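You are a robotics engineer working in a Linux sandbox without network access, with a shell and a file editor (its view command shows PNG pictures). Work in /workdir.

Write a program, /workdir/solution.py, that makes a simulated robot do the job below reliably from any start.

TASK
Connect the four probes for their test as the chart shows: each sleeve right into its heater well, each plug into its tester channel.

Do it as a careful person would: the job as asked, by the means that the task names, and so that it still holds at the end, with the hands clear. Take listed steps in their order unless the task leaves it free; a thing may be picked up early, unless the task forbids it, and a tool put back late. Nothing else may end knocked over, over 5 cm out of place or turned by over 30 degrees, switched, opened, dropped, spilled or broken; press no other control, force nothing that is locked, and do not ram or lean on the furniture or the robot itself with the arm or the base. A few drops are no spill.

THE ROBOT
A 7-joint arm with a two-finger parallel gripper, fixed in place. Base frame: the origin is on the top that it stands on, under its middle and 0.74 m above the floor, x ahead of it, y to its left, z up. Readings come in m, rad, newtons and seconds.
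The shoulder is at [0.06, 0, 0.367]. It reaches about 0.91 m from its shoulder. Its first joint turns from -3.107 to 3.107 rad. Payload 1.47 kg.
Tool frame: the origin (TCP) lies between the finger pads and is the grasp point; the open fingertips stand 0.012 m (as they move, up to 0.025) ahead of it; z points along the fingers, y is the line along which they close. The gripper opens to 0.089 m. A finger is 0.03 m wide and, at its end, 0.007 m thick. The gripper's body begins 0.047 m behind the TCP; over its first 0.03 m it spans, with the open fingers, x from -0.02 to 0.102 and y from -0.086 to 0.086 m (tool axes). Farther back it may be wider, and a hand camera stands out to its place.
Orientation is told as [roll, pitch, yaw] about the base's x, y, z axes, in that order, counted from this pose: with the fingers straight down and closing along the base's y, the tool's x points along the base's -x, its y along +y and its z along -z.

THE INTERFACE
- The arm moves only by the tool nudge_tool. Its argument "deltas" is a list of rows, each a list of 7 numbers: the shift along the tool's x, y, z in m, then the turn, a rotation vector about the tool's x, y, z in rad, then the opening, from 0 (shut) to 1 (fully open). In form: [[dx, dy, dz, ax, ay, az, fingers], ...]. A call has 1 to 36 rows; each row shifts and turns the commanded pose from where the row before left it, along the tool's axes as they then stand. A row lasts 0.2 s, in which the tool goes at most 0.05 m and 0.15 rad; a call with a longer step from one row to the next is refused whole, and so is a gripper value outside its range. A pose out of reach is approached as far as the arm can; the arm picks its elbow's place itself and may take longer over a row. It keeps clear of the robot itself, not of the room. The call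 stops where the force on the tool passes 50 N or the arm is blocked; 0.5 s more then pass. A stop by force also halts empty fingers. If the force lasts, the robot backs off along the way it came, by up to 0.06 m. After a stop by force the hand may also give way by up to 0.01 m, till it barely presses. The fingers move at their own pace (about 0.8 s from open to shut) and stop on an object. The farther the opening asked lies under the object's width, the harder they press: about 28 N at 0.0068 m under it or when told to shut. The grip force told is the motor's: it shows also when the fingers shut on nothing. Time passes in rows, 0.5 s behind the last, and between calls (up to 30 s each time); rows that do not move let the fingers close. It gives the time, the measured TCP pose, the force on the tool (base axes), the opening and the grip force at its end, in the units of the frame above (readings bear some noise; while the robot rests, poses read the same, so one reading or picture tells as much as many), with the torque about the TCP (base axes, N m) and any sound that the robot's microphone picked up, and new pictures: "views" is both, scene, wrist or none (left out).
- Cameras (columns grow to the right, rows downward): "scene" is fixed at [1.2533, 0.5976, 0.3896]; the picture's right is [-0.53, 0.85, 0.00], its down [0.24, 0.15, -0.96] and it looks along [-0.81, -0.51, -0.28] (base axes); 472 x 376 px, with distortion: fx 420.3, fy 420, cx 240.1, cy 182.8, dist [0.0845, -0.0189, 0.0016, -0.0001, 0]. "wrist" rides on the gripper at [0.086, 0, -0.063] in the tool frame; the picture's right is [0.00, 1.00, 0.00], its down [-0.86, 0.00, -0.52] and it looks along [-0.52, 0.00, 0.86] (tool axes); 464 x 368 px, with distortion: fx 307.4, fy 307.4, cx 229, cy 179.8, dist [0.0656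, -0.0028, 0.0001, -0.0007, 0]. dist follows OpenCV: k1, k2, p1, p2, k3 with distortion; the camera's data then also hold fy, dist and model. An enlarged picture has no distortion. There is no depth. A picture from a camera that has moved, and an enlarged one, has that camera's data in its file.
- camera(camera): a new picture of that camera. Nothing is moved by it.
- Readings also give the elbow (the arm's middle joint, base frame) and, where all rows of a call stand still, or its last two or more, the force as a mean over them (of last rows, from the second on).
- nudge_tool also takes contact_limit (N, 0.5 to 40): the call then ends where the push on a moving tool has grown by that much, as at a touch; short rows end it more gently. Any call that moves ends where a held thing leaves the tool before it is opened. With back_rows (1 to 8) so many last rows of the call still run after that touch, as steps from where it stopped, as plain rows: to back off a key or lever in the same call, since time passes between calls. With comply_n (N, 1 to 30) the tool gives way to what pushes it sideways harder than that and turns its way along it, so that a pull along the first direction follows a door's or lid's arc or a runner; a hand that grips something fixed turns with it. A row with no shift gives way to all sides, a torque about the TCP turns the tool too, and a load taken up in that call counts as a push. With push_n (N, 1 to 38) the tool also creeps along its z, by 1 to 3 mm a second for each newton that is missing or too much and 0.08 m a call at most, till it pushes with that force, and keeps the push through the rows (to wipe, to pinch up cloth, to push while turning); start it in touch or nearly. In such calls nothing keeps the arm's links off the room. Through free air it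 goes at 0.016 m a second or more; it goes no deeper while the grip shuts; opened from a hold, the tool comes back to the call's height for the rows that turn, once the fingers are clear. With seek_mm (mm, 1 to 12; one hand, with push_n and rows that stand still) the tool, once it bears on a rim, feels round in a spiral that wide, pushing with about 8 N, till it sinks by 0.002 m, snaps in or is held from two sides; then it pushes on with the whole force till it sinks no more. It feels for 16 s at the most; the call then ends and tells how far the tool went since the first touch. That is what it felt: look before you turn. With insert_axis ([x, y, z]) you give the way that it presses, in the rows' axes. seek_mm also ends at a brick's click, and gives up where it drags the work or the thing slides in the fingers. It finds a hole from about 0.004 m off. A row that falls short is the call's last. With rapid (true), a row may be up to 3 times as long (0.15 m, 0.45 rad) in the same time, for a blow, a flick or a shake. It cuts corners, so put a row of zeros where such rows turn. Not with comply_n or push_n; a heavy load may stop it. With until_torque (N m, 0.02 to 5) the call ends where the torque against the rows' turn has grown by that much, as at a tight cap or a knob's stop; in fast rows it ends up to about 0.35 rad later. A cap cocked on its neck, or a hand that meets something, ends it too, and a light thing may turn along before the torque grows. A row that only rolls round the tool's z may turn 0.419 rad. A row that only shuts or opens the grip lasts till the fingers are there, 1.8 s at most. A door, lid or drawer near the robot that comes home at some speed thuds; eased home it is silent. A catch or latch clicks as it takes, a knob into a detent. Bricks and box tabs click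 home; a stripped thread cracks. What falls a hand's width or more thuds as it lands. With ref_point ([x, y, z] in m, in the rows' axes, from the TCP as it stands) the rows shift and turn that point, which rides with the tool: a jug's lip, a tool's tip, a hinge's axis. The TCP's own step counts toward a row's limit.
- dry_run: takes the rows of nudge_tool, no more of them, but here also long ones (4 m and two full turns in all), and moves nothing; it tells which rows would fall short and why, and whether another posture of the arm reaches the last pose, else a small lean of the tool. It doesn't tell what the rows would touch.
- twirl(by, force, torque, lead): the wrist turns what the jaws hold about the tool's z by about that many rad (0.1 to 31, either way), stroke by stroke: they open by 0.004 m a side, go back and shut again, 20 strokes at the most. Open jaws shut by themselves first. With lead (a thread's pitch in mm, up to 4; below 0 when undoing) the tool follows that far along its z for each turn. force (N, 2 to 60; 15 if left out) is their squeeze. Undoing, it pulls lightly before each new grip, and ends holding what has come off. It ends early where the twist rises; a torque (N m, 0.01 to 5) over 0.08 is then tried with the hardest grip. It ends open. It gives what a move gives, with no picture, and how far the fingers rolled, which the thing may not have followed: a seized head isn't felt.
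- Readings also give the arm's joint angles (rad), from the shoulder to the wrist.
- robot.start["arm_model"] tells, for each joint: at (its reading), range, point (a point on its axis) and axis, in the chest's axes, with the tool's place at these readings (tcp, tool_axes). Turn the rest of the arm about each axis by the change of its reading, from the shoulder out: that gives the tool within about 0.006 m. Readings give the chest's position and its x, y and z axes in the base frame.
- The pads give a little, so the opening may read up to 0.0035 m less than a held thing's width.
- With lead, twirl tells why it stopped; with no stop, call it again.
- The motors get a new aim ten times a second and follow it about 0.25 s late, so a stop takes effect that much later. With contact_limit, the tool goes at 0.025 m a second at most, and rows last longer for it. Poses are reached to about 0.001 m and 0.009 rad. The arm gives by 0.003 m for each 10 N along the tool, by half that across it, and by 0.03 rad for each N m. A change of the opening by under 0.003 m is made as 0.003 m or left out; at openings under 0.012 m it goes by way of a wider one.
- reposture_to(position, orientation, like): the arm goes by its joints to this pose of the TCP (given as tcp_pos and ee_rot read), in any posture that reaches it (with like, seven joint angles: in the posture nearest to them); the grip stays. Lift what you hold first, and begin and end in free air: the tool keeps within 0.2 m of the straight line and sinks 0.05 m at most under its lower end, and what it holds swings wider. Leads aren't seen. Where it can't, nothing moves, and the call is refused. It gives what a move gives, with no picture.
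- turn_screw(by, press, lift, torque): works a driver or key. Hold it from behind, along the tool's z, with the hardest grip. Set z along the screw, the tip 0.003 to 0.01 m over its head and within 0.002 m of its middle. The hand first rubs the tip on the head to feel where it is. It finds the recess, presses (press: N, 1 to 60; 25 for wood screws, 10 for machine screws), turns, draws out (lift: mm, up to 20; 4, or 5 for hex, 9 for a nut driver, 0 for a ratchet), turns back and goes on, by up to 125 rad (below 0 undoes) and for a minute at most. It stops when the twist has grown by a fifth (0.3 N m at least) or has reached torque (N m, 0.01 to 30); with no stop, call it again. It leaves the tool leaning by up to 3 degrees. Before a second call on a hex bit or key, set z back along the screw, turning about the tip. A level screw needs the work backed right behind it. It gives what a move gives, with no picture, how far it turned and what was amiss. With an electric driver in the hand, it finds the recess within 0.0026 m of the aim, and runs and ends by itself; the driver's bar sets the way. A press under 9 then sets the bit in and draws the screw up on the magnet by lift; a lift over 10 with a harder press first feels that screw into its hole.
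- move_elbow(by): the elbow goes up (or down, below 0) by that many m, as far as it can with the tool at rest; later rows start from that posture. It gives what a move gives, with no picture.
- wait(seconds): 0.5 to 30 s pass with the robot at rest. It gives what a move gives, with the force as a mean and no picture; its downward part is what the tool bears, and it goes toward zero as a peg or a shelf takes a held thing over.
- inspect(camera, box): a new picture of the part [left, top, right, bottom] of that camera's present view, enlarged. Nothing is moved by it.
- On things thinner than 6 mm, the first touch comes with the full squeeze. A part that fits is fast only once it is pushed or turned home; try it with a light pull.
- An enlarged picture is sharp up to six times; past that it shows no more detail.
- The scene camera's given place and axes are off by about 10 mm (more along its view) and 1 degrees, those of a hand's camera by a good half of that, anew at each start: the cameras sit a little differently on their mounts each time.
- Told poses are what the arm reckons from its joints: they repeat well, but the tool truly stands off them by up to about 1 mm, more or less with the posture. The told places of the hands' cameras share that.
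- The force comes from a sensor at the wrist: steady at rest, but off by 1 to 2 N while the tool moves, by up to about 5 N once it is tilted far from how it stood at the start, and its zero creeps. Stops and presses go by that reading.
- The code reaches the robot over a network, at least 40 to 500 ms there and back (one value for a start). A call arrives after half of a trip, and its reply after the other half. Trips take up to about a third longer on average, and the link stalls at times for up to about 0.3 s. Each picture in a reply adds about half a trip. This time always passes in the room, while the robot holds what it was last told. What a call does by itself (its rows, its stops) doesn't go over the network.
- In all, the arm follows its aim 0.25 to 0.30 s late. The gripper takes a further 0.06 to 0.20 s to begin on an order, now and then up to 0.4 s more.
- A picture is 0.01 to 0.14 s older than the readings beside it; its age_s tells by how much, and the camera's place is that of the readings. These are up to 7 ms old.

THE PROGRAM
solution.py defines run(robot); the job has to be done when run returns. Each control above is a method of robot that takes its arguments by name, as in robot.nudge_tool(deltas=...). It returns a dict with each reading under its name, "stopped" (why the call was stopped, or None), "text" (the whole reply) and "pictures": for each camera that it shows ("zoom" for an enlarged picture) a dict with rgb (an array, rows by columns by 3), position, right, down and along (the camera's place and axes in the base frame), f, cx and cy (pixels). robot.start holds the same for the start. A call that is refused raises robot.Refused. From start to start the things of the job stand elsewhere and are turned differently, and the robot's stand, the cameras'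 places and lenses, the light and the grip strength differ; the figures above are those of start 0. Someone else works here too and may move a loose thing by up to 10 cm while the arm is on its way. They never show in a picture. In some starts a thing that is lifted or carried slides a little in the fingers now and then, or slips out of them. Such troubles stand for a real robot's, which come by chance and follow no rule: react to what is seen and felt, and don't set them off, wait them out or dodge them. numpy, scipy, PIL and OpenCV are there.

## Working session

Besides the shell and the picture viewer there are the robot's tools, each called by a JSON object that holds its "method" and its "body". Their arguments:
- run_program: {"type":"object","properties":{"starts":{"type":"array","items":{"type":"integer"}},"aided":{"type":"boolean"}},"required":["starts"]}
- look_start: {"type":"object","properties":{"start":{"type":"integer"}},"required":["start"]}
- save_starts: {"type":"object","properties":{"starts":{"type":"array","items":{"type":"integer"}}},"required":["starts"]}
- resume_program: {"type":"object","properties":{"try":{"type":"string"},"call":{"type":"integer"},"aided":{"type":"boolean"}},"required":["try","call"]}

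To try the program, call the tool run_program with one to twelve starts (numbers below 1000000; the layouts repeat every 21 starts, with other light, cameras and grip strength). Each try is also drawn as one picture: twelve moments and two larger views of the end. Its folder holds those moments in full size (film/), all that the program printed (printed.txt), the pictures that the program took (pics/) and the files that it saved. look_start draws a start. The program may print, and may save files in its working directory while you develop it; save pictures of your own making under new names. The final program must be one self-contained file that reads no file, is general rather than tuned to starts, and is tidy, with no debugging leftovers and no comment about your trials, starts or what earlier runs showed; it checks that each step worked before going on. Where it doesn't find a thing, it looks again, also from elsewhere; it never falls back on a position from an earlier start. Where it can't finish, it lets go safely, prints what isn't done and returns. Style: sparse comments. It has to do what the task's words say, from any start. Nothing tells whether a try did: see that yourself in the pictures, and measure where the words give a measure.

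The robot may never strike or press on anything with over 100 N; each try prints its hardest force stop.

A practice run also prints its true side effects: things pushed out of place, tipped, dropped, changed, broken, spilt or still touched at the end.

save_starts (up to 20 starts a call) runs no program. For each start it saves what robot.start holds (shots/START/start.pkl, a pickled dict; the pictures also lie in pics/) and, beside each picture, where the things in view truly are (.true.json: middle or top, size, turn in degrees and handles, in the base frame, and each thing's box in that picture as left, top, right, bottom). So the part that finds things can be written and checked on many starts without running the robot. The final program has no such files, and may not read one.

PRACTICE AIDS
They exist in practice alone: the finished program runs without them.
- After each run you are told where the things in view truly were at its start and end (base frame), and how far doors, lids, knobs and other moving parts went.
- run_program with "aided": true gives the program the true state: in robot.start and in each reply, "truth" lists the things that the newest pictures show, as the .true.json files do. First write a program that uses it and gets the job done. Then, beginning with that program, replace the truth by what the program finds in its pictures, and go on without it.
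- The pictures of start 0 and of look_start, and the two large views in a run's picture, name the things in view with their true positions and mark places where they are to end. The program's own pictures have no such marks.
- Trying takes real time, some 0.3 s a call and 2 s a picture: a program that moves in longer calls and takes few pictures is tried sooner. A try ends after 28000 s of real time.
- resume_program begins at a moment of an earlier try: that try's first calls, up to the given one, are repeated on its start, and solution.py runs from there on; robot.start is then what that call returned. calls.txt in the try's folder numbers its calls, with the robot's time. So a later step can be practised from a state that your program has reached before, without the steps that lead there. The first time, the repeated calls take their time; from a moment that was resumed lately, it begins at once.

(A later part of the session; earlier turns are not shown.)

```bash
cd /workdir; python3 -c "
import json,pickle
for i in [20,0,21,42,1,22,43,2,23,44,100,1000,55555]:
    d=pickle.load(open(f'shots/{i}/start.pkl','rb'))
    w=d['pictures']['wrist']
    print(i,i%21,d['tcp_pos'],d['pictures']['scene']['position'],d['pictures']['scene']['f'],w['f'],w['cx'],w['cy'],w['dist'],w['position']-d['tcp_pos'],w['along'])
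    T=json.load(open(f'shots/{i}/pics/000_scene.true.json'))['things']
    for t in T:
        if 'lead' in t['name'] or not ('red' in t['name'] or 'chart' in t['name']): continue
        print('    ',t['name'],t.get('centre'),t.get('yaw'),t.get('tilt'),t.get('foot_top_z'), t.get('size'))
from PIL import Image
ims=[Image.open(f'shots/{i}/pics/000_scene.png') for i in [18,19,20,21,42,22,100,1000,55555]]
W,H=ims[0].size
o=Image.new('RGB',(W*3,H*3))
for k,i in enumerate(ims): o.paste(i,(k%3*W,k//3*H))
o.save('/tmp/m.png')
ims=[Image.open(f'shots/{i}/pics/000_wrist.png') for i in [2,3,5,8,9,10,11,12,13]]
W,H=ims[0].size
o=Image.new('RGB',(W*3,H*3))
for k,i in enumerate(ims): o.paste(i,(k%3*W,k//3*H))
o.save('/tmp/mw.png')
"; cat shots/8/pics/000_scene.true.json | python3 -m json.tool | tail -40; cat shots/*/pics/*.true.json | grep -o '"name": "[^"]*"' | sort | uniq -c
```

```text
20 20 [0.4615, 0.0317, 0.3909] [-0.1859  0.3854  0.6984] 405.9 307.4 229.0 179.8 [ 0.0656 -0.0028  0.0001 -0.0007  0.    ] [-0.0871 -0.0002  0.0617] [ 0.5175 -0.0011 -0.8557]
     red probe sleeve [0.638, 0.161, 0.007] -28.0 90 [0.0, 0.013] [0.013, 0.013, 0.062]
     red jack plug [0.204, 0.228, 0.007] -168.0 90 [0.0, 0.013] [0.013, 0.013, 0.044]
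     test chart [0.434, -0.136, 0.173] 179.0 0 [0.0, 0.346] [0.42, 0.188, 0.346]
0 0 [0.3232, 0.4223, 0.308] [1.2533 0.5976 0.3896] 420.3 307.4 229.0 179.8 [ 0.0656 -0.0028  0.0001 -0.0007  0.    ] [-0.0865 -0.0006  0.0624] [ 0.5165  0.001  -0.8563]
     red probe sleeve [0.655, 0.08, 0.007] 163.0 91 [0.0, 0.014] [0.013, 0.013, 0.062]
     red jack plug [0.227, 0.193, 0.007] 141.0 90 [0.0, 0.013] [0.013, 0.013, 0.044]
21 0 [0.4317, 0.1449, 0.3031] [1.1036 0.5852 0.6917] 400.5 307.4 229.0 179.8 [ 0.0656 -0.0028  0.0001 -0.0007  0.    ] [-0.0871  0.0003  0.0618] [ 5.171e-01 -7.000e-04 -8.559e-01]
     red probe sleeve [0.655, 0.08, 0.007] 163.0 91 [0.0, 0.014] [0.013, 0.013, 0.062]
     red jack plug [0.227, 0.193, 0.007] 141.0 90 [0.0, 0.013] [0.013, 0.013, 0.044]
     test chart [0.579, -0.251, 0.173] 174.0 0 [0.0, 0.346] [0.42, 0.188, 0.346]
42 0 [0.3632, 0.391, 0.3915] [1.2337 0.5694 0.4982] 416.2 307.4 229.0 179.8 [ 0.0656 -0.0028  0.0001 -0.0007  0.    ] [-0.0865 -0.0006  0.0623] [ 0.5162  0.001  -0.8564]
     red probe sleeve [0.655, 0.08, 0.007] 163.0 91 [0.0, 0.014] [0.013, 0.013, 0.062]
     red jack plug [0.227, 0.193, 0.007] 141.0 90 [0.0, 0.013] [0.013, 0.013, 0.044]
1 1 [0.4064, 0.3466, 0.3285] [1.0638 0.5547 0.8273] 404.3 307.4 229.0 179.8 [ 0.0656 -0.0028  0.0001 -0.0007  0.    ] [-0.0866  0.0006  0.0619] [ 5.179e-01 -2.000e-04 -8.554e-01]
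     red probe sleeve [0.664, 0.264, 0.007] 6.0 90 [0.0, 0.013] [0.013, 0.013, 0.062]
     red jack plug [0.223, 0.308, 0.007] 148.0 90 [0.0, 0.013] [0.013, 0.013, 0.044]
22 1 [0.3764, 0.1075, 0.402] [-0.0519  0.8038  0.5092] 458.3 307.4 229.0 179.8 [ 0.0656 -0.0028  0.0001 -0.0007  0.    ] [-0.0858  0.0011  0.0619] [ 5.159e-01 -2.000e-04 -8.567e-01]
     red probe sleeve [0.664, 0.264, 0.007] 6.0 90 [0.0, 0.013] [0.013, 0.013, 0.062]
     red jack plug [0.223, 0.308, 0.007] 148.0 90 [0.0, 0.013] [0.013, 0.013, 0.044]
     test chart [0.487, -0.161, 0.173] -179.0 0 [0.0, 0.346] [0.42, 0.188, 0.346]
43 1 [0.45, -0.1087, 0.296] [-0.2654  0.4235  0.343 ] 416.3 307.4 229.0 179.8 [ 0.0656 -0.0028  0.0001 -0.0007  0.    ] [-0.0864  0.0008  0.0618] [ 0.5177  0.0009 -0.8555]
     red probe sleeve [0.664, 0.264, 0.007] 6.0 90 [0.0, 0.013] [0.013, 0.013, 0.062]
     red jack plug [0.223, 0.308, 0.007] 148.0 90 [0.0, 0.013] [0.013, 0.013, 0.044]
     test chart [0.487, -0.161, 0.173] -179.0 0 [0.0, 0.346] [0.42, 0.188, 0.346]
2 2 [0.1755, 0.3581, 0.3938] [-0.0581  0.7908  0.528 ] 480.7 307.4 229.0 179.8 [ 0.0656 -0.0028  0.0001 -0.0007  0.    ] [-0.0854  0.0003  0.0622] [ 5.167e-01 -2.000e-04 -8.562e-01]
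     red probe sleeve [0.609, 0.195, 0.007] 4.0 90 [0.0, 0.013] [0.013, 0.013, 0.062]
     red jack plug [0.172, 0.268, 0.007] 142.0 90 [0.0, 0.013] [0.013, 0.013, 0.044]
23 2 [0.2159, 0.3531, 0.3953] [-0.1997  0.3348  0.6837] 396.6 307.4 229.0 179.8 [ 0.0656 -0.0028  0.0001 -0.0007  0.    ] [-0.0854 -0.0001  0.062 ] [ 5.163e-01 -2.000e-04 -8.564e-01]
     red probe sleeve [0.609, 0.195, 0.007] 4.0 90 [0.0, 0.013] [0.013, 0.013, 0.062]
     red jack plug [0.172, 0.268, 0.007] 142.0 90 [0.0, 0.013] [0.013, 0.013, 0.044]
44 2 [0.4567, 0.0198, 0.3711] [0.3696 0.5359 1.0008] 399.6 307.4 229.0 179.8 [ 0.0656 -0.0028  0.0001 -0.0007  0.    ] [-0.0867  0.0007  0.0619] [ 0.5189 -0.002  -0.8548]
     red probe sleeve [0.609, 0.195, 0.007] 4.0 90 [0.0, 0.013] [0.013, 0.013, 0.062]
     red jack plug [0.172, 0.268, 0.007] 142.0 90 [0.0, 0.013] [0.013, 0.013, 0.044]
     test chart [0.429, -0.185, 0.173] -178.0 0 [0.0, 0.346] [0.42, 0.188, 0.346]
100 16 [0.4259, -0.1816, 0.3711] [-0.0378  0.7009  0.6479] 425.2 307.4 229.0 179.8 [ 0.0656 -0.0028  0.0001 -0.0007  0.    ] [-0.0862 -0.0006  0.0622] [ 0.5168  0.0015 -0.8561]
     red probe sleeve [0.576, 0.123, 0.007] 4.0 90 [0.0, 0.013] [0.013, 0.013, 0.062]
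     red jack plug [0.153, 0.182, 0.007] 147.0 90 [0.0, 0.013] [0.013, 0.013, 0.044]
     test chart [0.367, -0.191, 0.173] 173.0 0 [0.0, 0.346] [0.42, 0.188, 0.346]
1000 13 [0.3518, 0.1298, 0.3315] [1.2549 0.5891 0.3614] 439.5 307.4 229.0 179.8 [ 0.0656 -0.0028  0.0001 -0.0007  0.    ] [-0.0871 -0.0003  0.0619] [ 0.5189 -0.0019 -0.8549]
     red probe sleeve [0.837, 0.16, 0.007] 24.0 90 [0.0, 0.013] [0.013, 0.013, 0.062]
     red jack plug [0.41, 0.052, 0.007] 166.0 90 [0.0, 0.013] [0.013, 0.013, 0.044]
55555 10 [0.2197, 0.4414, 0.3901] [-0.1118  0.713   0.4921] 455.8 307.4 229.0 179.8 [ 0.0656 -0.0028  0.0001 -0.0007  0.    ] [-0.0865  0.0007  0.0621] [ 5.153e-01  8.000e-04 -8.570e-01]
     red probe sleeve [0.684, 0.215, 0.007] 14.0 90 [0.0, 0.013] [0.013, 0.013, 0.062]
     red jack plug [0.241, 0.224, 0.007] 151.0 90 [0.0, 0.013] [0.013, 0.013, 0.044]
            "yaw": 170.0,
            "tilt": 90,
            "foot_top_z": [
                0.0,
                0.013
            ],
            "box": [
                263,
                184,
                273,
                194
            ]
        },
        {
            "name": "test chart",
            "centre": [
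                0.449,
                -0.151,
                0.173
            ],
            "size": [
                0.42,
                0.188,
                0.346
            ],
            "yaw": -180.0,
            "tilt": 0,
            "foot_top_z": [
                0.0,
                0.346
            ],
            "box": [
                0,
                29,
                157,
                223
            ]
        }
    ]
}
     60 "name": "blue jack plug"
     60 "name": "blue probe lead"
     60 "name": "blue probe sleeve"
     60 "name": "green jack plug"
     60 "name": "green probe lead"
     60 "name": "green probe sleeve"
     60 "name": "red jack plug"
     60 "name": "red probe lead"
     60 "name": "red probe sleeve"
     22 "name": "test chart"
     60 "name": "yellow jack plug"
     60 "name": "yellow probe lead"
     60 "name": "yellow probe sleeve"
```

View /tmp/m.png

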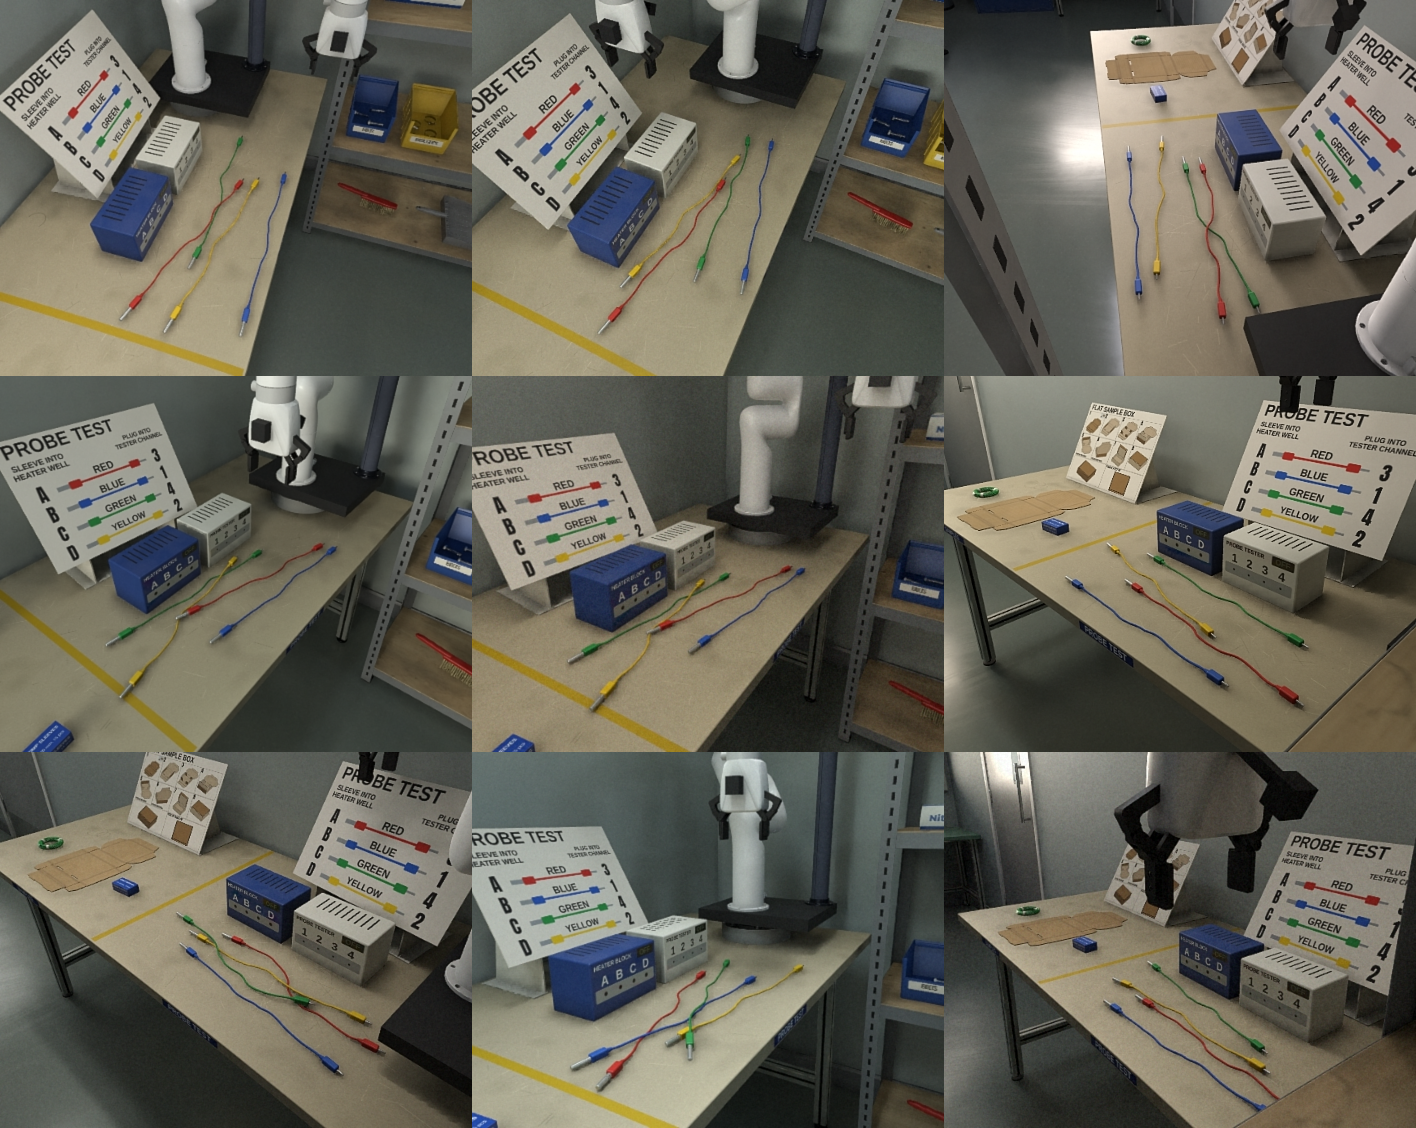

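View /tmp/mw.png

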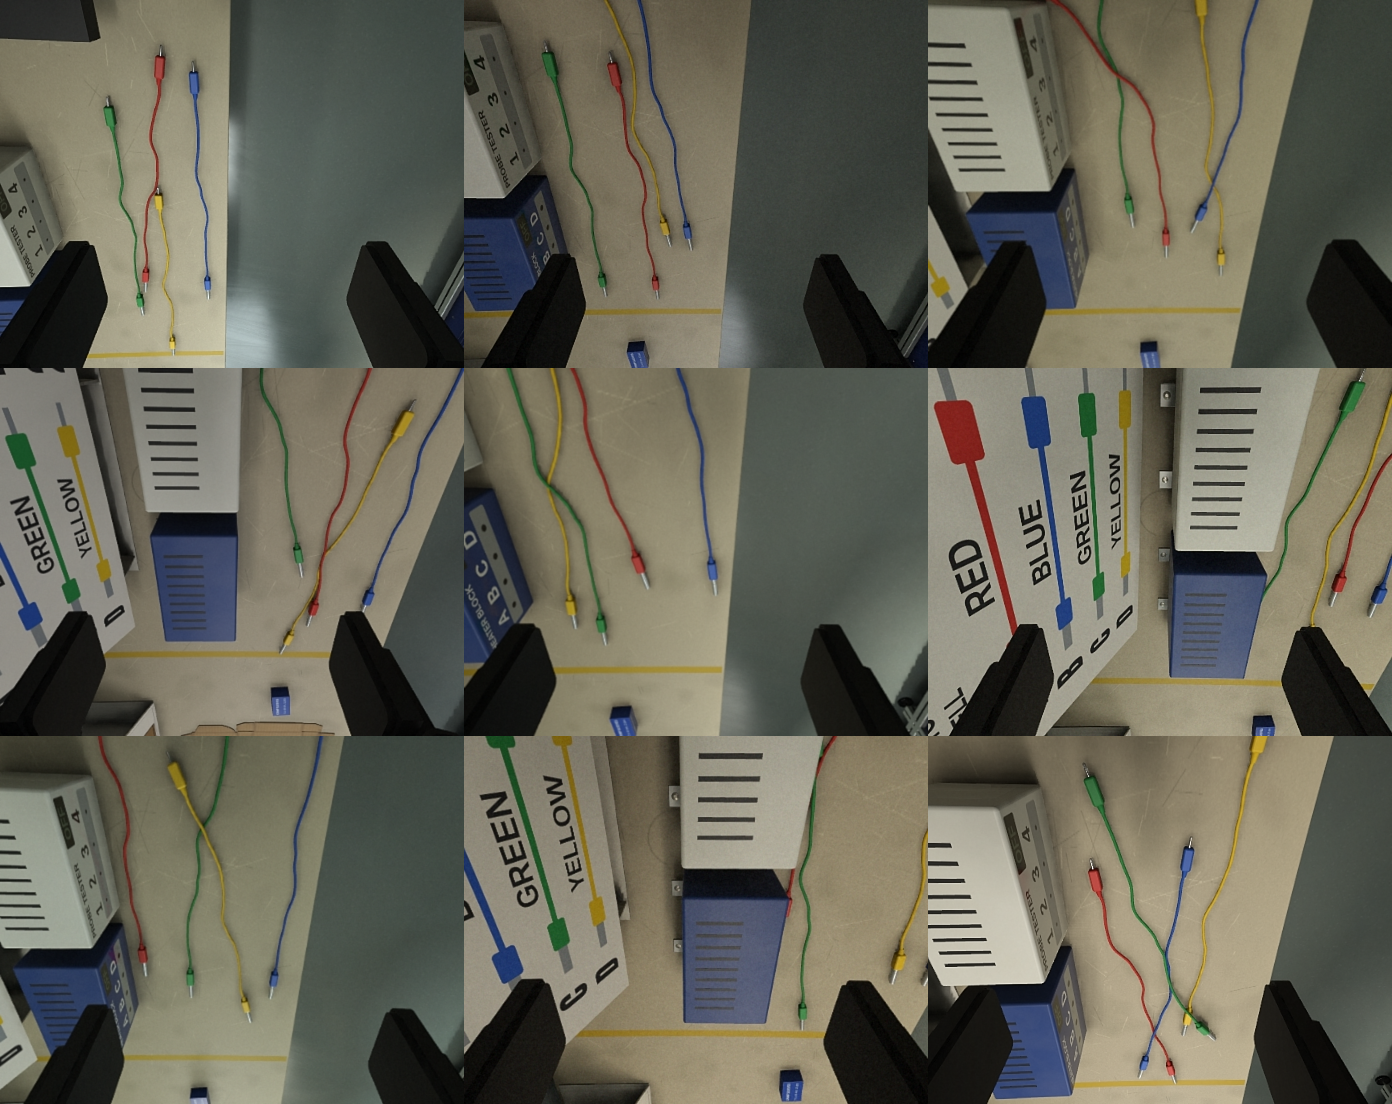

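```bash
mkdir -p /workdir/dev; cd /workdir; cat > dev/base.py <<'EOF'
import numpy as np, cv2, pickle
from scipy.spatial.transform import Rotation as Rot
R0=np.diag([-1.,1.,-1.])
def rot(yaw,lean=0.):
    # yaw: heading of the tool's -x ; lean: top leans to the camera's side
    return Rot.from_euler('z',yaw).as_matrix()@Rot.from_euler('y',-lean).as_matrix()@R0
class Arm:
    def __init__(s,robot):
        s.r=robot; s.log=[]; s.take(robot.start); s.g=min(1,s.last['finger_gap']/0.089)
    def take(s,o):
        s.last=o; s.p=np.array(o['tcp_pos']); s.R=Rot.from_euler('xyz',o['ee_rot']).as_matrix()@R0
        return o
    def rows(s,p,R,g,step=0.04,turn=0.12):
        rv=Rot.from_matrix(s.R.T@R).as_rotvec(); d=np.array(p)-s.p
        n=int(max(1,np.ceil(np.linalg.norm(d)/step),np.ceil(np.linalg.norm(rv)/turn)))
        out=[];Rc=s.R
        for i in range(n):
            out.append([*(Rc.T@d/n),*(rv/n),g]); Rc=Rc@Rot.from_rotvec(rv/n).as_matrix()
        return [[float(x) for x in r] for r in out]
    def go(s,p,R=None,g=None,step=0.04,turn=0.12,**k):
        if R is None:R=s.R
        if g is not None:s.g=g
        rows=s.rows(p,R,s.g,step,turn)
        while rows:
            o=s.take(s.r.nudge_tool(deltas=rows[:36],**k)); rows=rows[36:]
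            if o['stopped']:break
        print('go',np.round(p,4),'err',np.round((s.p-p)*1000,1),np.round(Rot.from_matrix(s.R@R.T).as_rotvec(),3),o['stopped'],'F',o['contact_force'],'gap',o['finger_gap'],'j',o['joint angles'],'t',o['time'])
        return o
    def pic(s,box=None,cam='wrist'):
        o=s.r.camera(camera=cam) if box is None else s.r.inspect(camera=cam,box=box)
        P=list(o['pictures'].values())[0]
        s.log.append(dict(P=P,p=s.p,R=s.R,o={k:v for k,v in o.items() if k!='pictures'}))
        return P
    def save(s): pickle.dump(s.log,open('log.pkl','wb'))
EOF
cat dev/base.py > solution.py; cat >> solution.py <<'EOF'
def run(robot):
    a=Arm(robot); d=np.radians
    a.go([0.5,0.2,0.3],rot(d(-90),0)); a.pic()
    print(a.last['text'])
    a.go([0.5,0.2,0.2],rot(d(-90),d(30))); a.pic()
    a.go([0.5,0.15,0.3],rot(d(-90),d(30))); a.pic()
    for x in (0.4,0.6):
        a.go([x,0.17,0.1],rot(d(-90),d(25))); a.pic(); P=a.pic([116,92,348,276])
        print({k:(v if k!='rgb' else v.shape) for k,v in P.items()}); print(a.log[-1]['o'])
    a.go([0.66,0.264,0.08],rot(d(0),d(15))); a.pic(); a.pic([174,120,290,212])
    a.go([0.64,0.264,0.04],rot(d(0),d(15))); a.pic()
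    a.go([0.5,0.264,0.1],rot(d(-90),d(15)))
    a.go([0.327,0.359,0.08],rot(d(-176),d(15))); a.pic(); a.pic([174,120,290,212])
    a.go([0.3,0.15,0.25],rot(d(-180),d(15))); a.pic()
    a.pic(cam='scene')
    print(robot.dry_run(deltas=[[0.6,0,0.2,0,0,0,1]])['text'])
    a.save()
EOF
```

```text
(no output)
```

{"method": "run_program", "body": {"starts": [1]}}

```text
start 1: the program ran to its end; ended at 29 s after 25 calls; force stops 0; side effects: none; picture: runs/004_start1/film.png
truly, at the start (base frame, m): red probe lead middle [0.438, 0.286, 0.003]; red probe sleeve middle [0.664, 0.264, 0.007], turned 6.0 degrees; red jack plug middle [0.223, 0.308, 0.007], turned 148.0 degrees; blue probe lead middle [0.544, 0.354, 0.003]; blue probe sleeve middle [0.77, 0.349, 0.007], turned -1.0 degrees; blue jack plug middle [0.327, 0.359, 0.007], turned -176.0 degrees; green probe lead middle [0.509, 0.161, 0.003]; green probe sleeve middle [0.734, 0.14, 0.007], turned -2.0 degrees; green jack plug middle [0.293, 0.182, 0.007], turned 172.0 degrees; yellow probe lead middle [0.638, 0.227, 0.003]; yellow probe sleeve middle [0.858, 0.177, 0.007], turned -20.0 degrees; yellow jack plug middle [0.426, 0.274, 0.007], turned 173.0 degrees
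truly, at the end (base frame, m): red probe lead middle [0.438, 0.286, 0.003]; red probe sleeve middle [0.664, 0.264, 0.007], turned 6.0 degrees; red jack plug middle [0.223, 0.308, 0.007], turned 148.0 degrees; blue probe lead middle [0.544, 0.354, 0.003]; blue probe sleeve middle [0.77, 0.349, 0.007], turned -1.0 degrees; blue jack plug middle [0.327, 0.359, 0.007], turned -176.0 degrees; green probe lead middle [0.509, 0.161, 0.003]; green probe sleeve middle [0.734, 0.14, 0.007], turned -2.0 degrees; green jack plug middle [0.293, 0.182, 0.007], turned 172.0 degrees; yellow probe lead middle [0.638, 0.227, 0.003]; yellow probe sleeve middle [0.858, 0.177, 0.007], turned -20.0 degrees; yellow jack plug middle [0.426, 0.274, 0.007], turned 173.0 degrees; test chart middle [0.487, -0.161, 0.173], turned -179.0 degrees
 a turn about the tool's z of: [4.189, -1.92]
chest position: [-0.0001, -0.0001, 0.367]
chest axes: [[1.0, 0.0, 0.0], [0.0, 1.0, 0.0], [0.0, 0.0, 1.0]]
go [0.5 0.2 0.2] err [0.6 0.  0.4] [-0.003 -0.006  0.   ] None F [0.0, 0.1, -0.3] gap 0.0888 j [0.656, 0.428, -0.049, 1.873, -0.442, 1.194, -0.723] t 5.7
go [0.5  0.15 0.3 ] err [-0.3 -0.5 -0.9] [0.005 0.002 0.003] None F [0.0, -0.1, -0.2] gap 0.0888 j [0.6, 0.202, -0.066, 1.897, -0.438, 1.346, -0.873] t 7.3
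go [0.4  0.17 0.1 ] err [-0.2  0.1 -0.1] [-0.007  0.    -0.005] None F [-0.2, -0.3, -0.2] gap 0.0888 j [0.689, 0.354, -0.066, 2.332, -0.476, 0.789, -0.546] t 9.6
{'position': array([0.4003, 0.2755, 0.1189]), 'right': array([ 1.0e+00, -6.8e-03, -3.0e-04]), 'down': array([-0.0035, -0.5521,  0.8338]), 'along': array([-0.0058, -0.8338, -0.5521]), 'f': 620.4, 'cx': 225.8, 'cy': 178.4, 'age_s': 0.044, 'rgb': (374, 464, 3)}
{'stopped': None, 'text': '2.02 times; it has an f, cx and cy of its own', '2.02 times; it has an f, cx and cy of its own': ''}
go [0.6  0.17 0.1 ] err [0.5 0.7 0. ] [ 0.005  0.006 -0.001] None F [-0.2, -0.1, 0.1] gap 0.0888 j [0.499, 0.778, -0.075, 1.602, -0.398, 0.997, -0.874] t 12.1
{'position': array([0.6004, 0.2757, 0.1201]), 'right': array([ 1.0e+00, -3.0e-04, -3.2e-03]), 'down': array([ 0.0025, -0.561 ,  0.8278]), 'along': array([-0.002 , -0.8278, -0.561 ]), 'f': 620.4, 'cx': 225.8, 'cy': 178.4, 'age_s': 0.033, 'rgb': (374, 464, 3)}
{'stopped': None, 'text': '2.02 times; it has an f, cx and cy of its own', '2.02 times; it has an f, cx and cy of its own': ''}
go [0.66  0.264 0.08 ] err [ 0.5 -0.3  0.9] [-0.004 -0.01   0.004] None F [-0.1, 0.0, -0.1] gap 0.0888 j [0.169, 0.869, 0.302, 1.614, -0.689, 0.52, -2.231] t 16.3
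go [0.64  0.264 0.04 ] err [-0.3 -0.6 -0.3] [ 0.    -0.001  0.   ] None F [-0.1, -0.1, 0.2] gap 0.0888 j [0.227, 0.908, 0.223, 1.665, -0.7, 0.415, -2.176] t 18.2
go [0.5   0.264 0.1  ] err [-0.6  0.6  0.7] [-0.     0.005 -0.004] None F [0.2, -0.3, -0.2] gap 0.0888 j [0.606, 0.595, 0.009, 1.897, -0.293, 0.827, -0.735] t 22.0
go [0.327 0.359 0.08 ] err [-0.3 -0.1 -0.3] [ 0.    -0.007 -0.   ] None F [0.3, 0.3, -0.2] gap 0.0888 j [0.874, 0.499, -0.005, 2.149, 0.29, 0.696, 0.559] t 25.4
go [0.3  0.15 0.25] err [ 1.7 -0.8 -0.5] [ 0.007  0.007 -0.002] None F [0.1, 0.0, -0.1] gap 0.0888 j [0.642, -0.346, -0.176, 2.59, 0.077, 1.127, 0.443] t 28.2
would fall short: row 1 (row 1: the arm is stretched; short by 0.165 m and 0.0 rad; no clear posture reaches the last pose from here)
```

```bash
cd /workdir; ls runs/004_start1 runs/004_start1/pics; head -30 runs/004_start1/printed.txt; cat runs/004_start1/calls.txt | cut -c1-200 | head -8
cat > dev/mont.py <<'EOF'
import sys
from PIL import Image, ImageDraw
def mont(files,out='/tmp/m.png',cols=3,scale=1):
    ims=[Image.open(f).convert('RGB') if isinstance(f,str) else Image.fromarray(f) for f in files]
    W=max(i.width for i in ims);H=max(i.height for i in ims)
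    rows=(len(ims)+cols-1)//cols
    o=Image.new('RGB',(W*cols,H*rows))
    for k,i in enumerate(ims):
        o.paste(i,(k%cols*W,k//cols*H))
        if isinstance(files[k],str): ImageDraw.Draw(o).text((k%cols*W+2,k//cols*H+2),files[k].split('/')[-1][:-4],fill=(255,0,255))
    if scale!=1:o=o.resize((int(o.width*scale),int(o.height*scale)),Image.LANCZOS)
    o.save(out)
if __name__=='__main__':
    mont(sys.argv[3:],cols=int(sys.argv[1]),scale=float(sys.argv[2]))
EOF
python3 dev/mont.py 4 0.9 $(ls runs/004_start1/pics/*.png | grep -v 000_ | head -12)
```

```text
runs/004_start1:
calls.txt
film
film.png
log.pkl
pics
printed.txt
solution.py

runs/004_start1/pics:
000_scene.json
000_scene.png
000_wrist.json
000_wrist.png
002_wrist.json
002_wrist.png
005_wrist.json
005_wrist.png
007_wrist.json
007_wrist.png
009_wrist.json
009_wrist.png
010_zoom.json
010_zoom.png
013_wrist.json
013_wrist.png
014_zoom.json
014_zoom.png
016_wrist.json
016_wrist.png
017_zoom.json
017_zoom.png
020_wrist.json
020_wrist.png
024_wrist.json
024_wrist.png
025_zoom.json
025_zoom.png
027_wrist.json
027_wrist.png
028_scene.json
028_scene.png
go [0.5 0.2 0.3] err [ 0.3 -0.3  0.8] [ 0.003  0.004 -0.   ] None F [0.1, 0.1, -0.3] gap 0.0888 j [0.482, 0.073, -0.059, 2.032, 0.01, 1.038, -1.152] t 3.5
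time: 3.5
tcp_pos: [0.5003, 0.1997, 0.3008]
ee_rot: [-0.004, 0.003, -1.571]
contact_force: [0.1, 0.1, -0.3]
torque: [-0.02, 0.02, 0.0]
finger_gap: 0.0888
grip_force: 0.1
joint angles: [0.482, 0.073, -0.059, 2.032, 0.01, 1.038, -1.152]
elbow: [0.1272, 0.0309, 0.6551]
joints allow a turn about the tool's z of: [4.189, -1.92]
chest position: [-0.0001, -0.0001, 0.367]
chest axes: [[1.0, 0.0, 0.0], [0.0, 1.0, 0.0], [0.0, 0.0, 1.0]]
go [0.5 0.2 0.2] err [0.6 0.  0.4] [-0.003 -0.006  0.   ] None F [0.0, 0.1, -0.3] gap 0.0888 j [0.656, 0.428, -0.049, 1.873, -0.442, 1.194, -0.723] t 5.7
go [0.5  0.15 0.3 ] err [-0.3 -0.5 -0.9] [0.005 0.002 0.003] None F [0.0, -0.1, -0.2] gap 0.0888 j [0.6, 0.202, -0.066, 1.897, -0.438, 1.346, -0.873] t 7.3
go [0.4  0.17 0.1 ] err [-0.2  0.1 -0.1] [-0.007  0.    -0.005] None F [-0.2, -0.3, -0.2] gap 0.0888 j [0.689, 0.354, -0.066, 2.332, -0.476, 0.789, -0.546] t 9.6
{'position': array([0.4003, 0.2755, 0.1189]), 'right': array([ 1.0e+00, -6.8e-03, -3.0e-04]), 'down': array([-0.0035, -0.5521,  0.8338]), 'along': array([-0.0058, -0.8338, -0.5521]), 'f': 620.4, 'cx': 225.8, 'cy': 178.4, 'age_s': 0.044, 'rgb': (374, 464, 3)}
{'stopped': None, 'text': '2.02 times; it has an f, cx and cy of its own', '2.02 times; it has an f, cx and cy of its own': ''}
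go [0.6  0.17 0.1 ] err [0.5 0.7 0. ] [ 0.005  0.006 -0.001] None F [-0.2, -0.1, 0.1] gap 0.0888 j [0.499, 0.778, -0.075, 1.602, -0.398, 0.997, -0.874] t 12.1
{'position': array([0.6004, 0.2757, 0.1201]), 'right': array([ 1.0e+00, -3.0e-04, -3.2e-03]), 'down': array([ 0.0025, -0.561 ,  0.8278]), 'along': array([-0.002 , -0.8278, -0.561 ]), 'f': 620.4, 'cx': 225.8, 'cy': 178.4, 'age_s': 0.033, 'rgb': (374, 464, 3)}
{'stopped': None, 'text': '2.02 times; it has an f, cx and cy of its own', '2.02 times; it has an f, cx and cy of its own': ''}
go [0.66  0.264 0.08 ] err [ 0.5 -0.3  0.9] [-0.004 -0.01   0.004] None F [-0.1, 0.0, -0.1] gap 0.0888 j [0.169, 0.869, 0.302, 1.614, -0.689, 0.52, -2.231] t 16.3
go [0.64  0.264 0.04 ] err [-0.3 -0.6 -0.3] [ 0.    -0.001  0.   ] None F [-0.1, -0.1, 0.2] gap 0.0888 j [0.227, 0.908, 0.223, 1.665, -0.7, 0.415, -2.176] t 18.2
go [0.5   0.264 0.1  ] err [-0.6  0.6  0.7] [-0.     0.005 -0.004] None F [0.2, -0.3, -0.2] gap 0.0888 j [0.606, 0.595, 0.009, 1.897, -0.293, 0.827, -0.735] t 22.0
go [0.327 0.359 0.08 ] err [-0.3 -0.1 -0.3] [ 0.    -0.007 -0.   ] None F [0.3, 0.3, -0.2] gap 0.0888 j [0.874, 0.499, -0.005, 2.149, 0.29, 0.696, 0.559] t 25.4
go [0.3  0.15 0.25] err [ 1.7 -0.8 -0.5] [ 0.007  0.007 -0.002] None F [0.1, 0.0, -0.1] gap 0.0888 j [0.642, -0.346, -0.176, 2.59, 0.077, 1.127, 0.443] t 28.2
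would fall short: row 1 (row 1: the arm is stretched; short by 0.165 m and 0.0 rad; no clear posture reaches the last pose from here)
1 3.5 s nudge_tool
2 3.7 s camera
3 5.7 s nudge_tool
4 5.9 s camera
5 7.3 s nudge_tool
6 7.5 s camera
7 9.6 s nudge_tool
8 9.8 s camera
```

View /tmp/m.png

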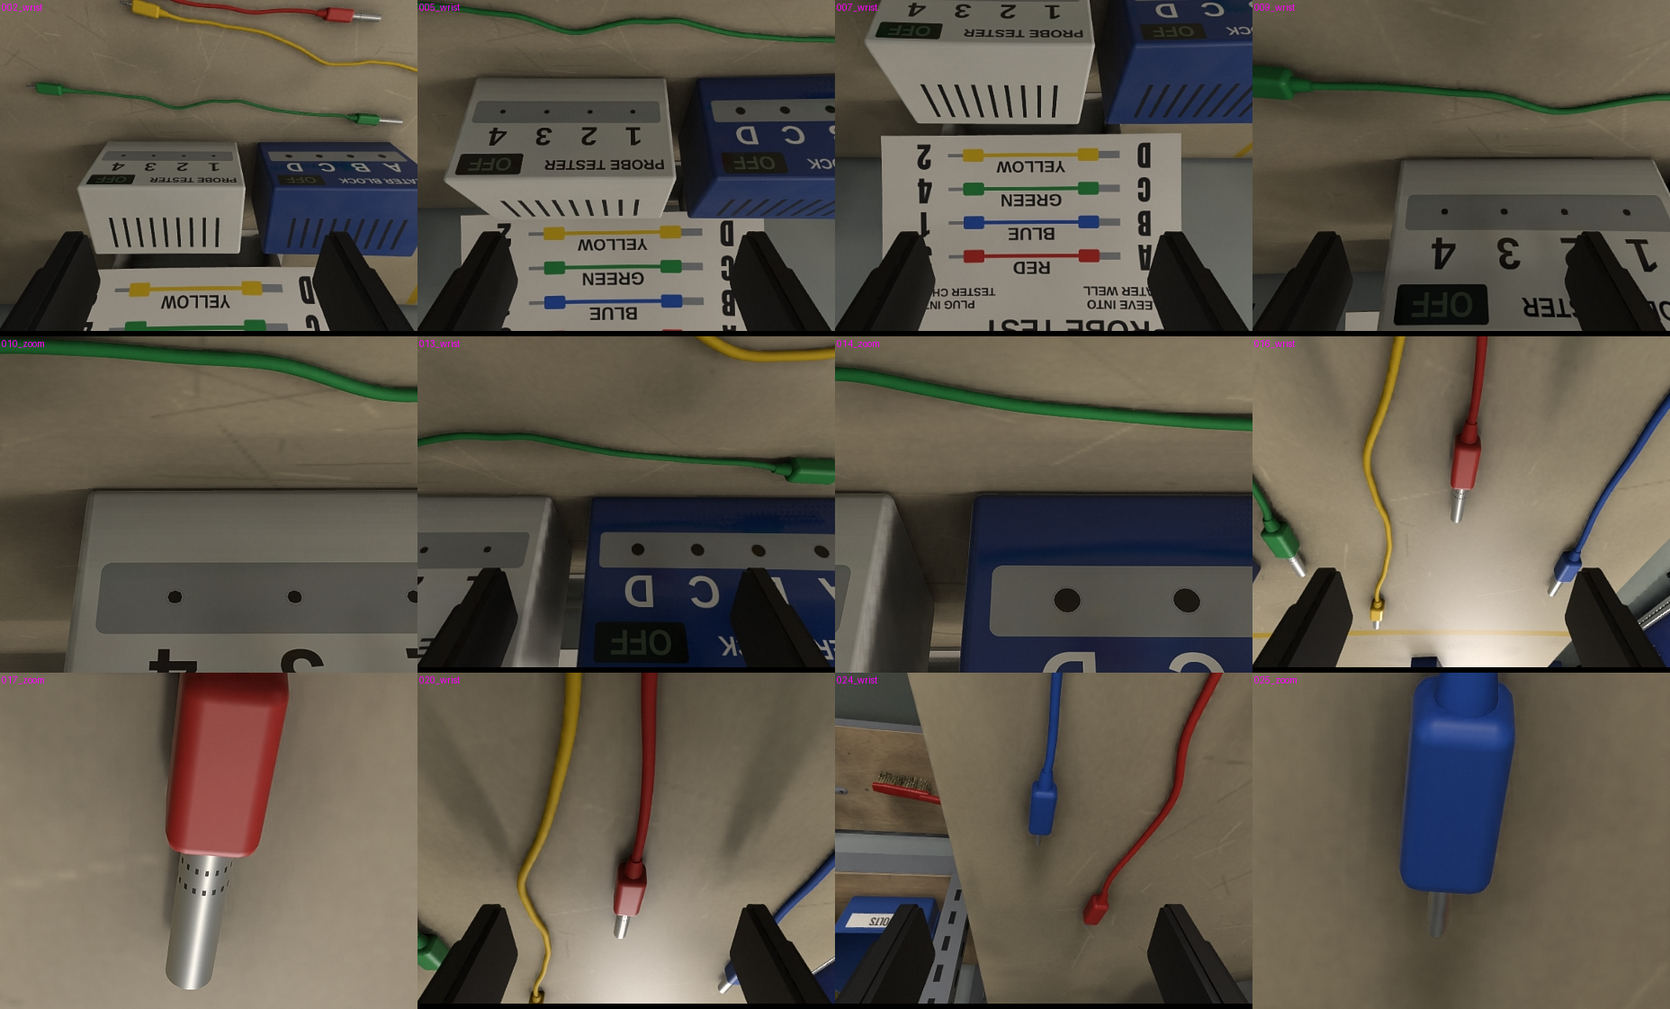

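```bash
cd /workdir; cat > dev/cam.py <<'EOF'
import numpy as np, cv2, pickle
def axes(P): return np.array([P['right'],P['down'],P['along']],float)
def ray(P,uv):
    uv=np.atleast_2d(np.array(uv,float))
    K=np.array([[P['f'],0,P['cx']],[0,P.get('fy',P['f']),P['cy']],[0,0,1]])
    n=cv2.undistortPoints(uv[:,None],K,np.array(P.get('dist',np.zeros(5))))[:,0]
    d=np.c_[n,np.ones(len(n))]@axes(P); return d/np.linalg.norm(d,axis=1,keepdims=True)
def proj(P,X):
    c=(np.atleast_2d(X)-P['position'])@axes(P).T
    K=np.array([[P['f'],0,P['cx']],[0,P.get('fy',P['f']),P['cy']],[0,0,1]])
    return cv2.projectPoints(c,np.zeros(3),np.zeros(3),K,np.array(P.get('dist',np.zeros(5))))[0][:,0]
def tri(obs):
    A=0;b=0
    for P,uv in obs:
        d=ray(P,uv)[0];M=np.eye(3)-np.outer(d,d);A=A+M;b=b+M@P['position']
    return np.linalg.solve(A,b)
def plane(P,uv,z=0):
    d=ray(P,uv); return P['position']+d*((z-P['position'][2])/d[:,2:3])
def ortho(P,o,ex,ey,w,h,res):
    u,v=np.meshgrid(np.arange(w),np.arange(h))
    X=np.array(o)+u.reshape(-1,1)*res*np.array(ex)+v.reshape(-1,1)*res*np.array(ey)
    m=proj(P,X).reshape(h,w,2).astype(np.float32)
    return cv2.remap(P['rgb'],m[...,0],m[...,1],cv2.INTER_LINEAR)
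EOF
cat > /tmp/a.py <<'EOF'
import sys; sys.path.insert(0,'/workdir/dev')
from cam import *; from mont import mont
np.set_printoptions(precision=4,suppress=True)
L=pickle.load(open('runs/004_start1/log.pkl','rb')); Ps=[l['P'] for l in L]
s=1/0.9
def q(k,x,y): return (Ps[k],(x*s-(k%4)*464,y*s-(k//4)*374))
print('hole4',tri([q(0,123,156),q(1,503,112),q(3,1444,211)]))
print('hole3',tri([q(0,153,156),q(1,546,112),q(3,1505,211)]))
print('hole1',tri([q(0,213,156),q(1,633,112),q(3,1626,212),q(5,487,549)]))
print('D',tri([q(0,289,156),q(1,740,111),q(5,637,549)]))
print('C',tri([q(0,319,156),q(1,783,111),q(5,697,549)]))
print('top front tester',tri([q(0,78,189),q(1,444,179),q(2,864,41)]),tri([q(0,246,189),q(1,676,180),q(2,1094,44)]))
print('top back tester',tri([q(0,94,253),q(2,916,123)]),tri([q(0,240,253),q(2,1084,123)]))
print('chart',tri([q(1,461,215),q(2,881,137)]),tri([q(1,736,211),q(2,1180,134)]))
print('chart marks',[tri([q(1,*a),q(2,*b)]) for a,b in [((553,233),(973,155)),((670,232),(1088,154)),((554,267),(973,189)),((555,303),(973,223))]])
P=Ps[-2]
mont([P['rgb'],Ps[-1]['rgb'],ortho(Ps[0],(0.8,0.075,0.12),(-1,0,0),(0,0,-1),464,150,0.001)],cols=3)
EOF
python3 /tmp/a.py
```

```text
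hole4 [0.3896 0.103  0.0442]
hole3 [0.4294 0.104  0.0449]
hole1 [0.5092 0.1023 0.0436]
D [0.6088 0.1035 0.0446]
C [0.6483 0.1028 0.0441]
top front tester [0.3567 0.1006 0.1117] [0.5432 0.1026 0.1149]
top back tester [0.3644 0.0142 0.1272] [0.5399 0.0357 0.1447]
chart [ 0.2696 -0.0814  0.0815] [ 0.6621 -0.0426  0.0981]
chart marks [array([ 0.4011, -0.0867,  0.1081]), array([ 0.5655, -0.0814,  0.1095]), array([ 0.4009, -0.1143,  0.149 ]), array([ 0.4029, -0.1339,  0.193 ])]
```

View /tmp/m.png

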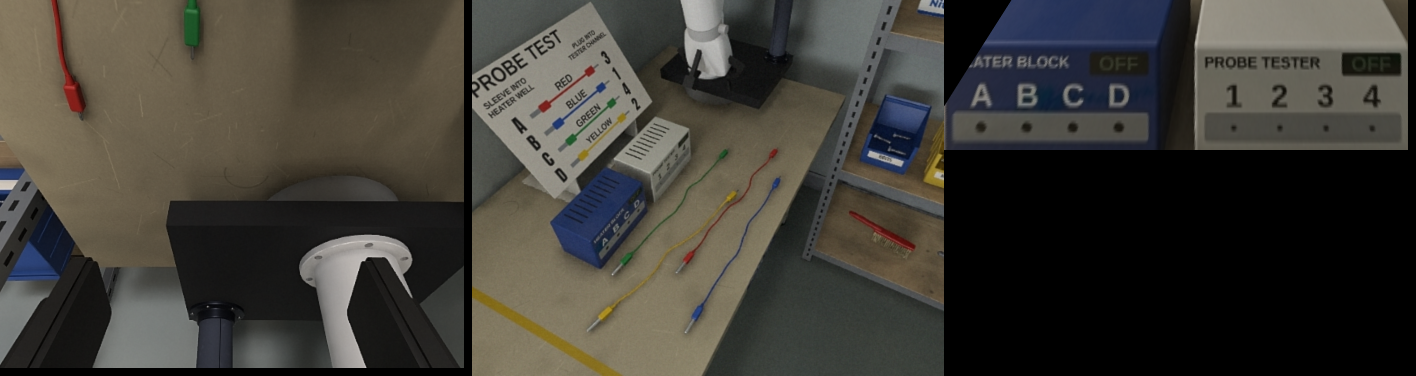

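```bash
cd /workdir; sed -i 's/        s.log.append(dict(P=P,p=s.p,R=s.R,o=.*/        s.log.append(dict(P=P,p=s.p,R=s.R,o={k:v for k,v in s.last.items() if k!="pictures"}))/' dev/base.py; cat dev/base.py > solution.py; cat >> solution.py <<'EOF'
def run(robot):
    a=Arm(robot); d=np.radians
    T=np.array([0.55,0.33,0.06])
    R=rot(d(0),d(0))
    a.go(T,R,g=0.3)
    for i in range(2):
        o=a.take(robot.nudge_tool(deltas=[[0,0,0,0,0,0,a.g]])); print('zero',o['tcp_pos'],o['ee_rot'])
    for i in range(3): a.go(T,R)
    for i in range(4):
        o=a.take(robot.nudge_tool(deltas=[[0.0003,0,0,0,0,0,a.g]])); print('0.3mm',o['tcp_pos'],o['ee_rot'])
    for i in range(4):
        o=a.take(robot.nudge_tool(deltas=[[0,0.0003,0,0,0,0,a.g]])); print('0.3mm',o['tcp_pos'],o['ee_rot'])
    T=np.array([0.62,0.305,0.04])
    for g,l in ((0.3,0),(0.146,0),(0.146,10)):
        R=rot(d(0),d(l)); a.go(T,R,g=g); a.pic()
        o=a.go(T-[0,0,0.03],R,step=0.001,contact_limit=3); print(o['tcp_pos'],o['stopped'])
        a.go(T,R)
    print(o['text'])
    for name,c,yaw,off in (('sleeve',[0.664,0.264],6,0.001-0.005),('plug',[0.327,0.359],-176,-0.008+0.015-0.020)):
        u=np.array([np.cos(d(yaw)),np.sin(d(yaw)),0])
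        front=np.array([*c,0.0065])+u*(-0.001 if name=='sleeve' else 0.008)
        R=rot(d(yaw),d(10))
        T=front-u*0.023; T[2]=0.029
        a.go([*a.p[:2],0.1]); a.go(T+[0,0,0.07],rot(d(-90),d(10)) if name=='plug' else R,g=0.35); a.go(T+[0,0,0.03],R); a.pic()
        a.go(T,R,step=0.01); a.go(T,R); a.pic(); a.pic([155,240,303,368])
        a.go(T,R,g=0); a.go(a.p); a.pic(); a.pic([155,240,303,368])
        print(a.last['text'])
        a.go(T+[0,0,0.06],R); a.pic(); a.pic([155,240,303,368])
        a.pic(cam='scene')
        S=robot.start['pictures']['scene']; c3=a.p-S['position']; uv=[S['cx']+S['f']*(c3@S['right'])/(c3@S['along']),S['cy']+S['f']*(c3@S['down'])/(c3@S['along'])]
        a.pic([int(uv[0]-40),int(uv[1]-30),int(uv[0]+40),int(uv[1]+34)],cam='scene')
        a.go(T,R,step=0.02); a.go(T,R,g=0.35);a.go(T+[0,0,0.06],R)
    a.save()
EOF
```

```text
(no output)
```

{"method": "run_program", "body": {"starts": [1]}}

```text
start 1: the program ran to its end; ended at 73 s after 66 calls; force stops 0; side effects: none; picture: runs/005_start1/film.png
truly, at the start (base frame, m): red probe lead middle [0.438, 0.286, 0.003]; red probe sleeve middle [0.664, 0.264, 0.007], turned 6.0 degrees; red jack plug middle [0.223, 0.308, 0.007], turned 148.0 degrees; blue probe lead middle [0.544, 0.354, 0.003]; blue probe sleeve middle [0.77, 0.349, 0.007], turned -1.0 degrees; blue jack plug middle [0.327, 0.359, 0.007], turned -176.0 degrees; green probe lead middle [0.509, 0.161, 0.003]; green probe sleeve middle [0.734, 0.14, 0.007], turned -2.0 degrees; green jack plug middle [0.293, 0.182, 0.007], turned 172.0 degrees; yellow probe lead middle [0.638, 0.227, 0.003]; yellow probe sleeve middle [0.858, 0.177, 0.007], turned -20.0 degrees; yellow jack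 plug middle [0.426, 0.274, 0.007], turned 173.0 degrees
truly, at the end (base frame, m): red probe lead middle [0.439, 0.278, 0.003]; red probe sleeve middle [0.664, 0.264, 0.007], turned 13.0 degrees; blue probe lead middle [0.545, 0.359, 0.003]; blue probe sleeve middle [0.771, 0.348, 0.007], turned -1.0 degrees; blue jack plug middle [0.328, 0.359, 0.007], turned -169.0 degrees; green probe lead middle [0.509, 0.161, 0.003]; green probe sleeve middle [0.734, 0.14, 0.007], turned -2.0 degrees; green jack plug middle [0.293, 0.182, 0.007], turned 172.0 degrees; yellow probe lead middle [0.638, 0.227, 0.003]; yellow probe sleeve middle [0.858, 0.177, 0.007], turned -20.0 degrees; yellow jack plug middle [0.426, 0.274, 0.007], turned -172.0 degrees
] None F [-0.2, -0.1, 0.0] gap 0.0308 j [0.386, 0.93, 0.049, 1.618, -0.215, 0.44, -2.651] t 50.9
go [0.6401 0.2615 0.089 ] err [-0.3 -0.4 -0.3] [ 0.002 -0.001  0.002] None F [-0.2, -0.3, -0.3] gap 0.0308 j [0.387, 0.787, 0.051, 1.674, -0.18, 0.518, -2.681] t 52.2
go [0.6398 0.2611 0.1   ] err [-0.6 -0.1 -0.4] [ 0.    -0.     0.002] None F [0.1, -0.5, -0.2] gap 0.0308 j [0.384, 0.763, 0.056, 1.681, -0.18, 0.538, -2.681] t 53.2
go [0.342 0.36  0.099] err [1.1 1.3 0. ] [-0.001  0.    -0.007] None F [-0.4, 0.1, -0.5] gap 0.0308 j [1.269, 0.48, -0.326, 2.145, 0.077, 0.688, -0.661] t 56.8
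go [0.342 0.36  0.059] err [ 0.  -0.3 -0.1] [-0.001 -0.007  0.005] None F [-0.1, -0.1, 0.0] gap 0.0308 j [1.29, 0.599, -0.408, 2.133, 0.6, 0.654, 0.34] t 60.1
go [0.342 0.36  0.029] err [ 0.  -0.2 -0.2] [ 0.003  0.006 -0.001] None F [-0.2, -0.3, 0.0] gap 0.0308 j [1.239, 0.677, -0.353, 2.103, 0.656, 0.613, 0.297] t 61.8
go [0.342 0.36  0.029] err [-0.1  0.2  0. ] [-0.003 -0.001 -0.004] None F [-0.1, -0.1, -0.1] gap 0.0308 j [1.25, 0.679, -0.358, 2.101, 0.648, 0.614, 0.311] t 62.7
go [0.342 0.36  0.029] err [-0.6  0.1  0. ] [-0.003 -0.001 -0.002] None F [-0.2, -0.3, -0.2] gap 0.0132 j [1.25, 0.679, -0.358, 2.101, 0.648, 0.614, 0.311] t 64.8
go [0.3414 0.3601 0.029 ] err [0. 0. 0.] [0. 0. 0.] None F [-0.1, -0.2, -0.2] gap 0.0132 j [1.25, 0.679, -0.358, 2.101, 0.648, 0.614, 0.311] t 65.8
time: 65.8
tcp_pos: [0.3414, 0.3601, 0.029]
ee_rot: [0.003, -0.174, -3.074]
contact_force: [-0.1, -0.2, -0.2]
mean force: [-0.12, -0.25, -0.18]
torque: [0.03, 0.0, -0.01]
finger_gap: 0.0132
grip_force: 27.6
joint angles: [1.25, 0.679, -0.358, 2.101, 0.648, 0.614, 0.311]
elbow: [0.1481, 0.2049, 0.5642]
joints allow a turn about the tool's z of: [2.967, -4.538]
chest position: [-0.0001, -0.0001, 0.367]
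chest axes: [[1.0, 0.0, 0.0], [0.0, 1.0, 0.0], [0.0, 0.0, 1.0]]
go [0.342 0.36  0.089] err [ 0.  -0.6 -0.3] [ 0.007 -0.003  0.008] None F [0.0, -0.5, -0.4] gap 0.0132 j [1.326, 0.522, -0.459, 2.154, 0.56, 0.709, 0.365] t 67.5
go [0.342 0.36  0.029] err [0.9 0.1 0.4] [-0.004  0.003 -0.002] None F [-0.1, -0.2, -0.2] gap 0.0132 j [1.253, 0.682, -0.365, 2.096, 0.651, 0.621, 0.305] t 70.1
go [0.342 0.36  0.029] err [-1.3  0.2  0.5] [ 0.007 -0.001 -0.001] None F [-0.2, -0.3, -0.3] gap 0.0308 j [1.25, 0.674, -0.358, 2.11, 0.665, 0.604, 0.293] t 71.6
go [0.342 0.36  0.089] err [ 1.1 -0.  -0.8] [-0.002  0.    -0.002] None F [0.0, -0.5, -0.1] gap 0.0308 j [1.33, 0.531, -0.466, 2.14, 0.559, 0.723, 0.379] t 72.9
```

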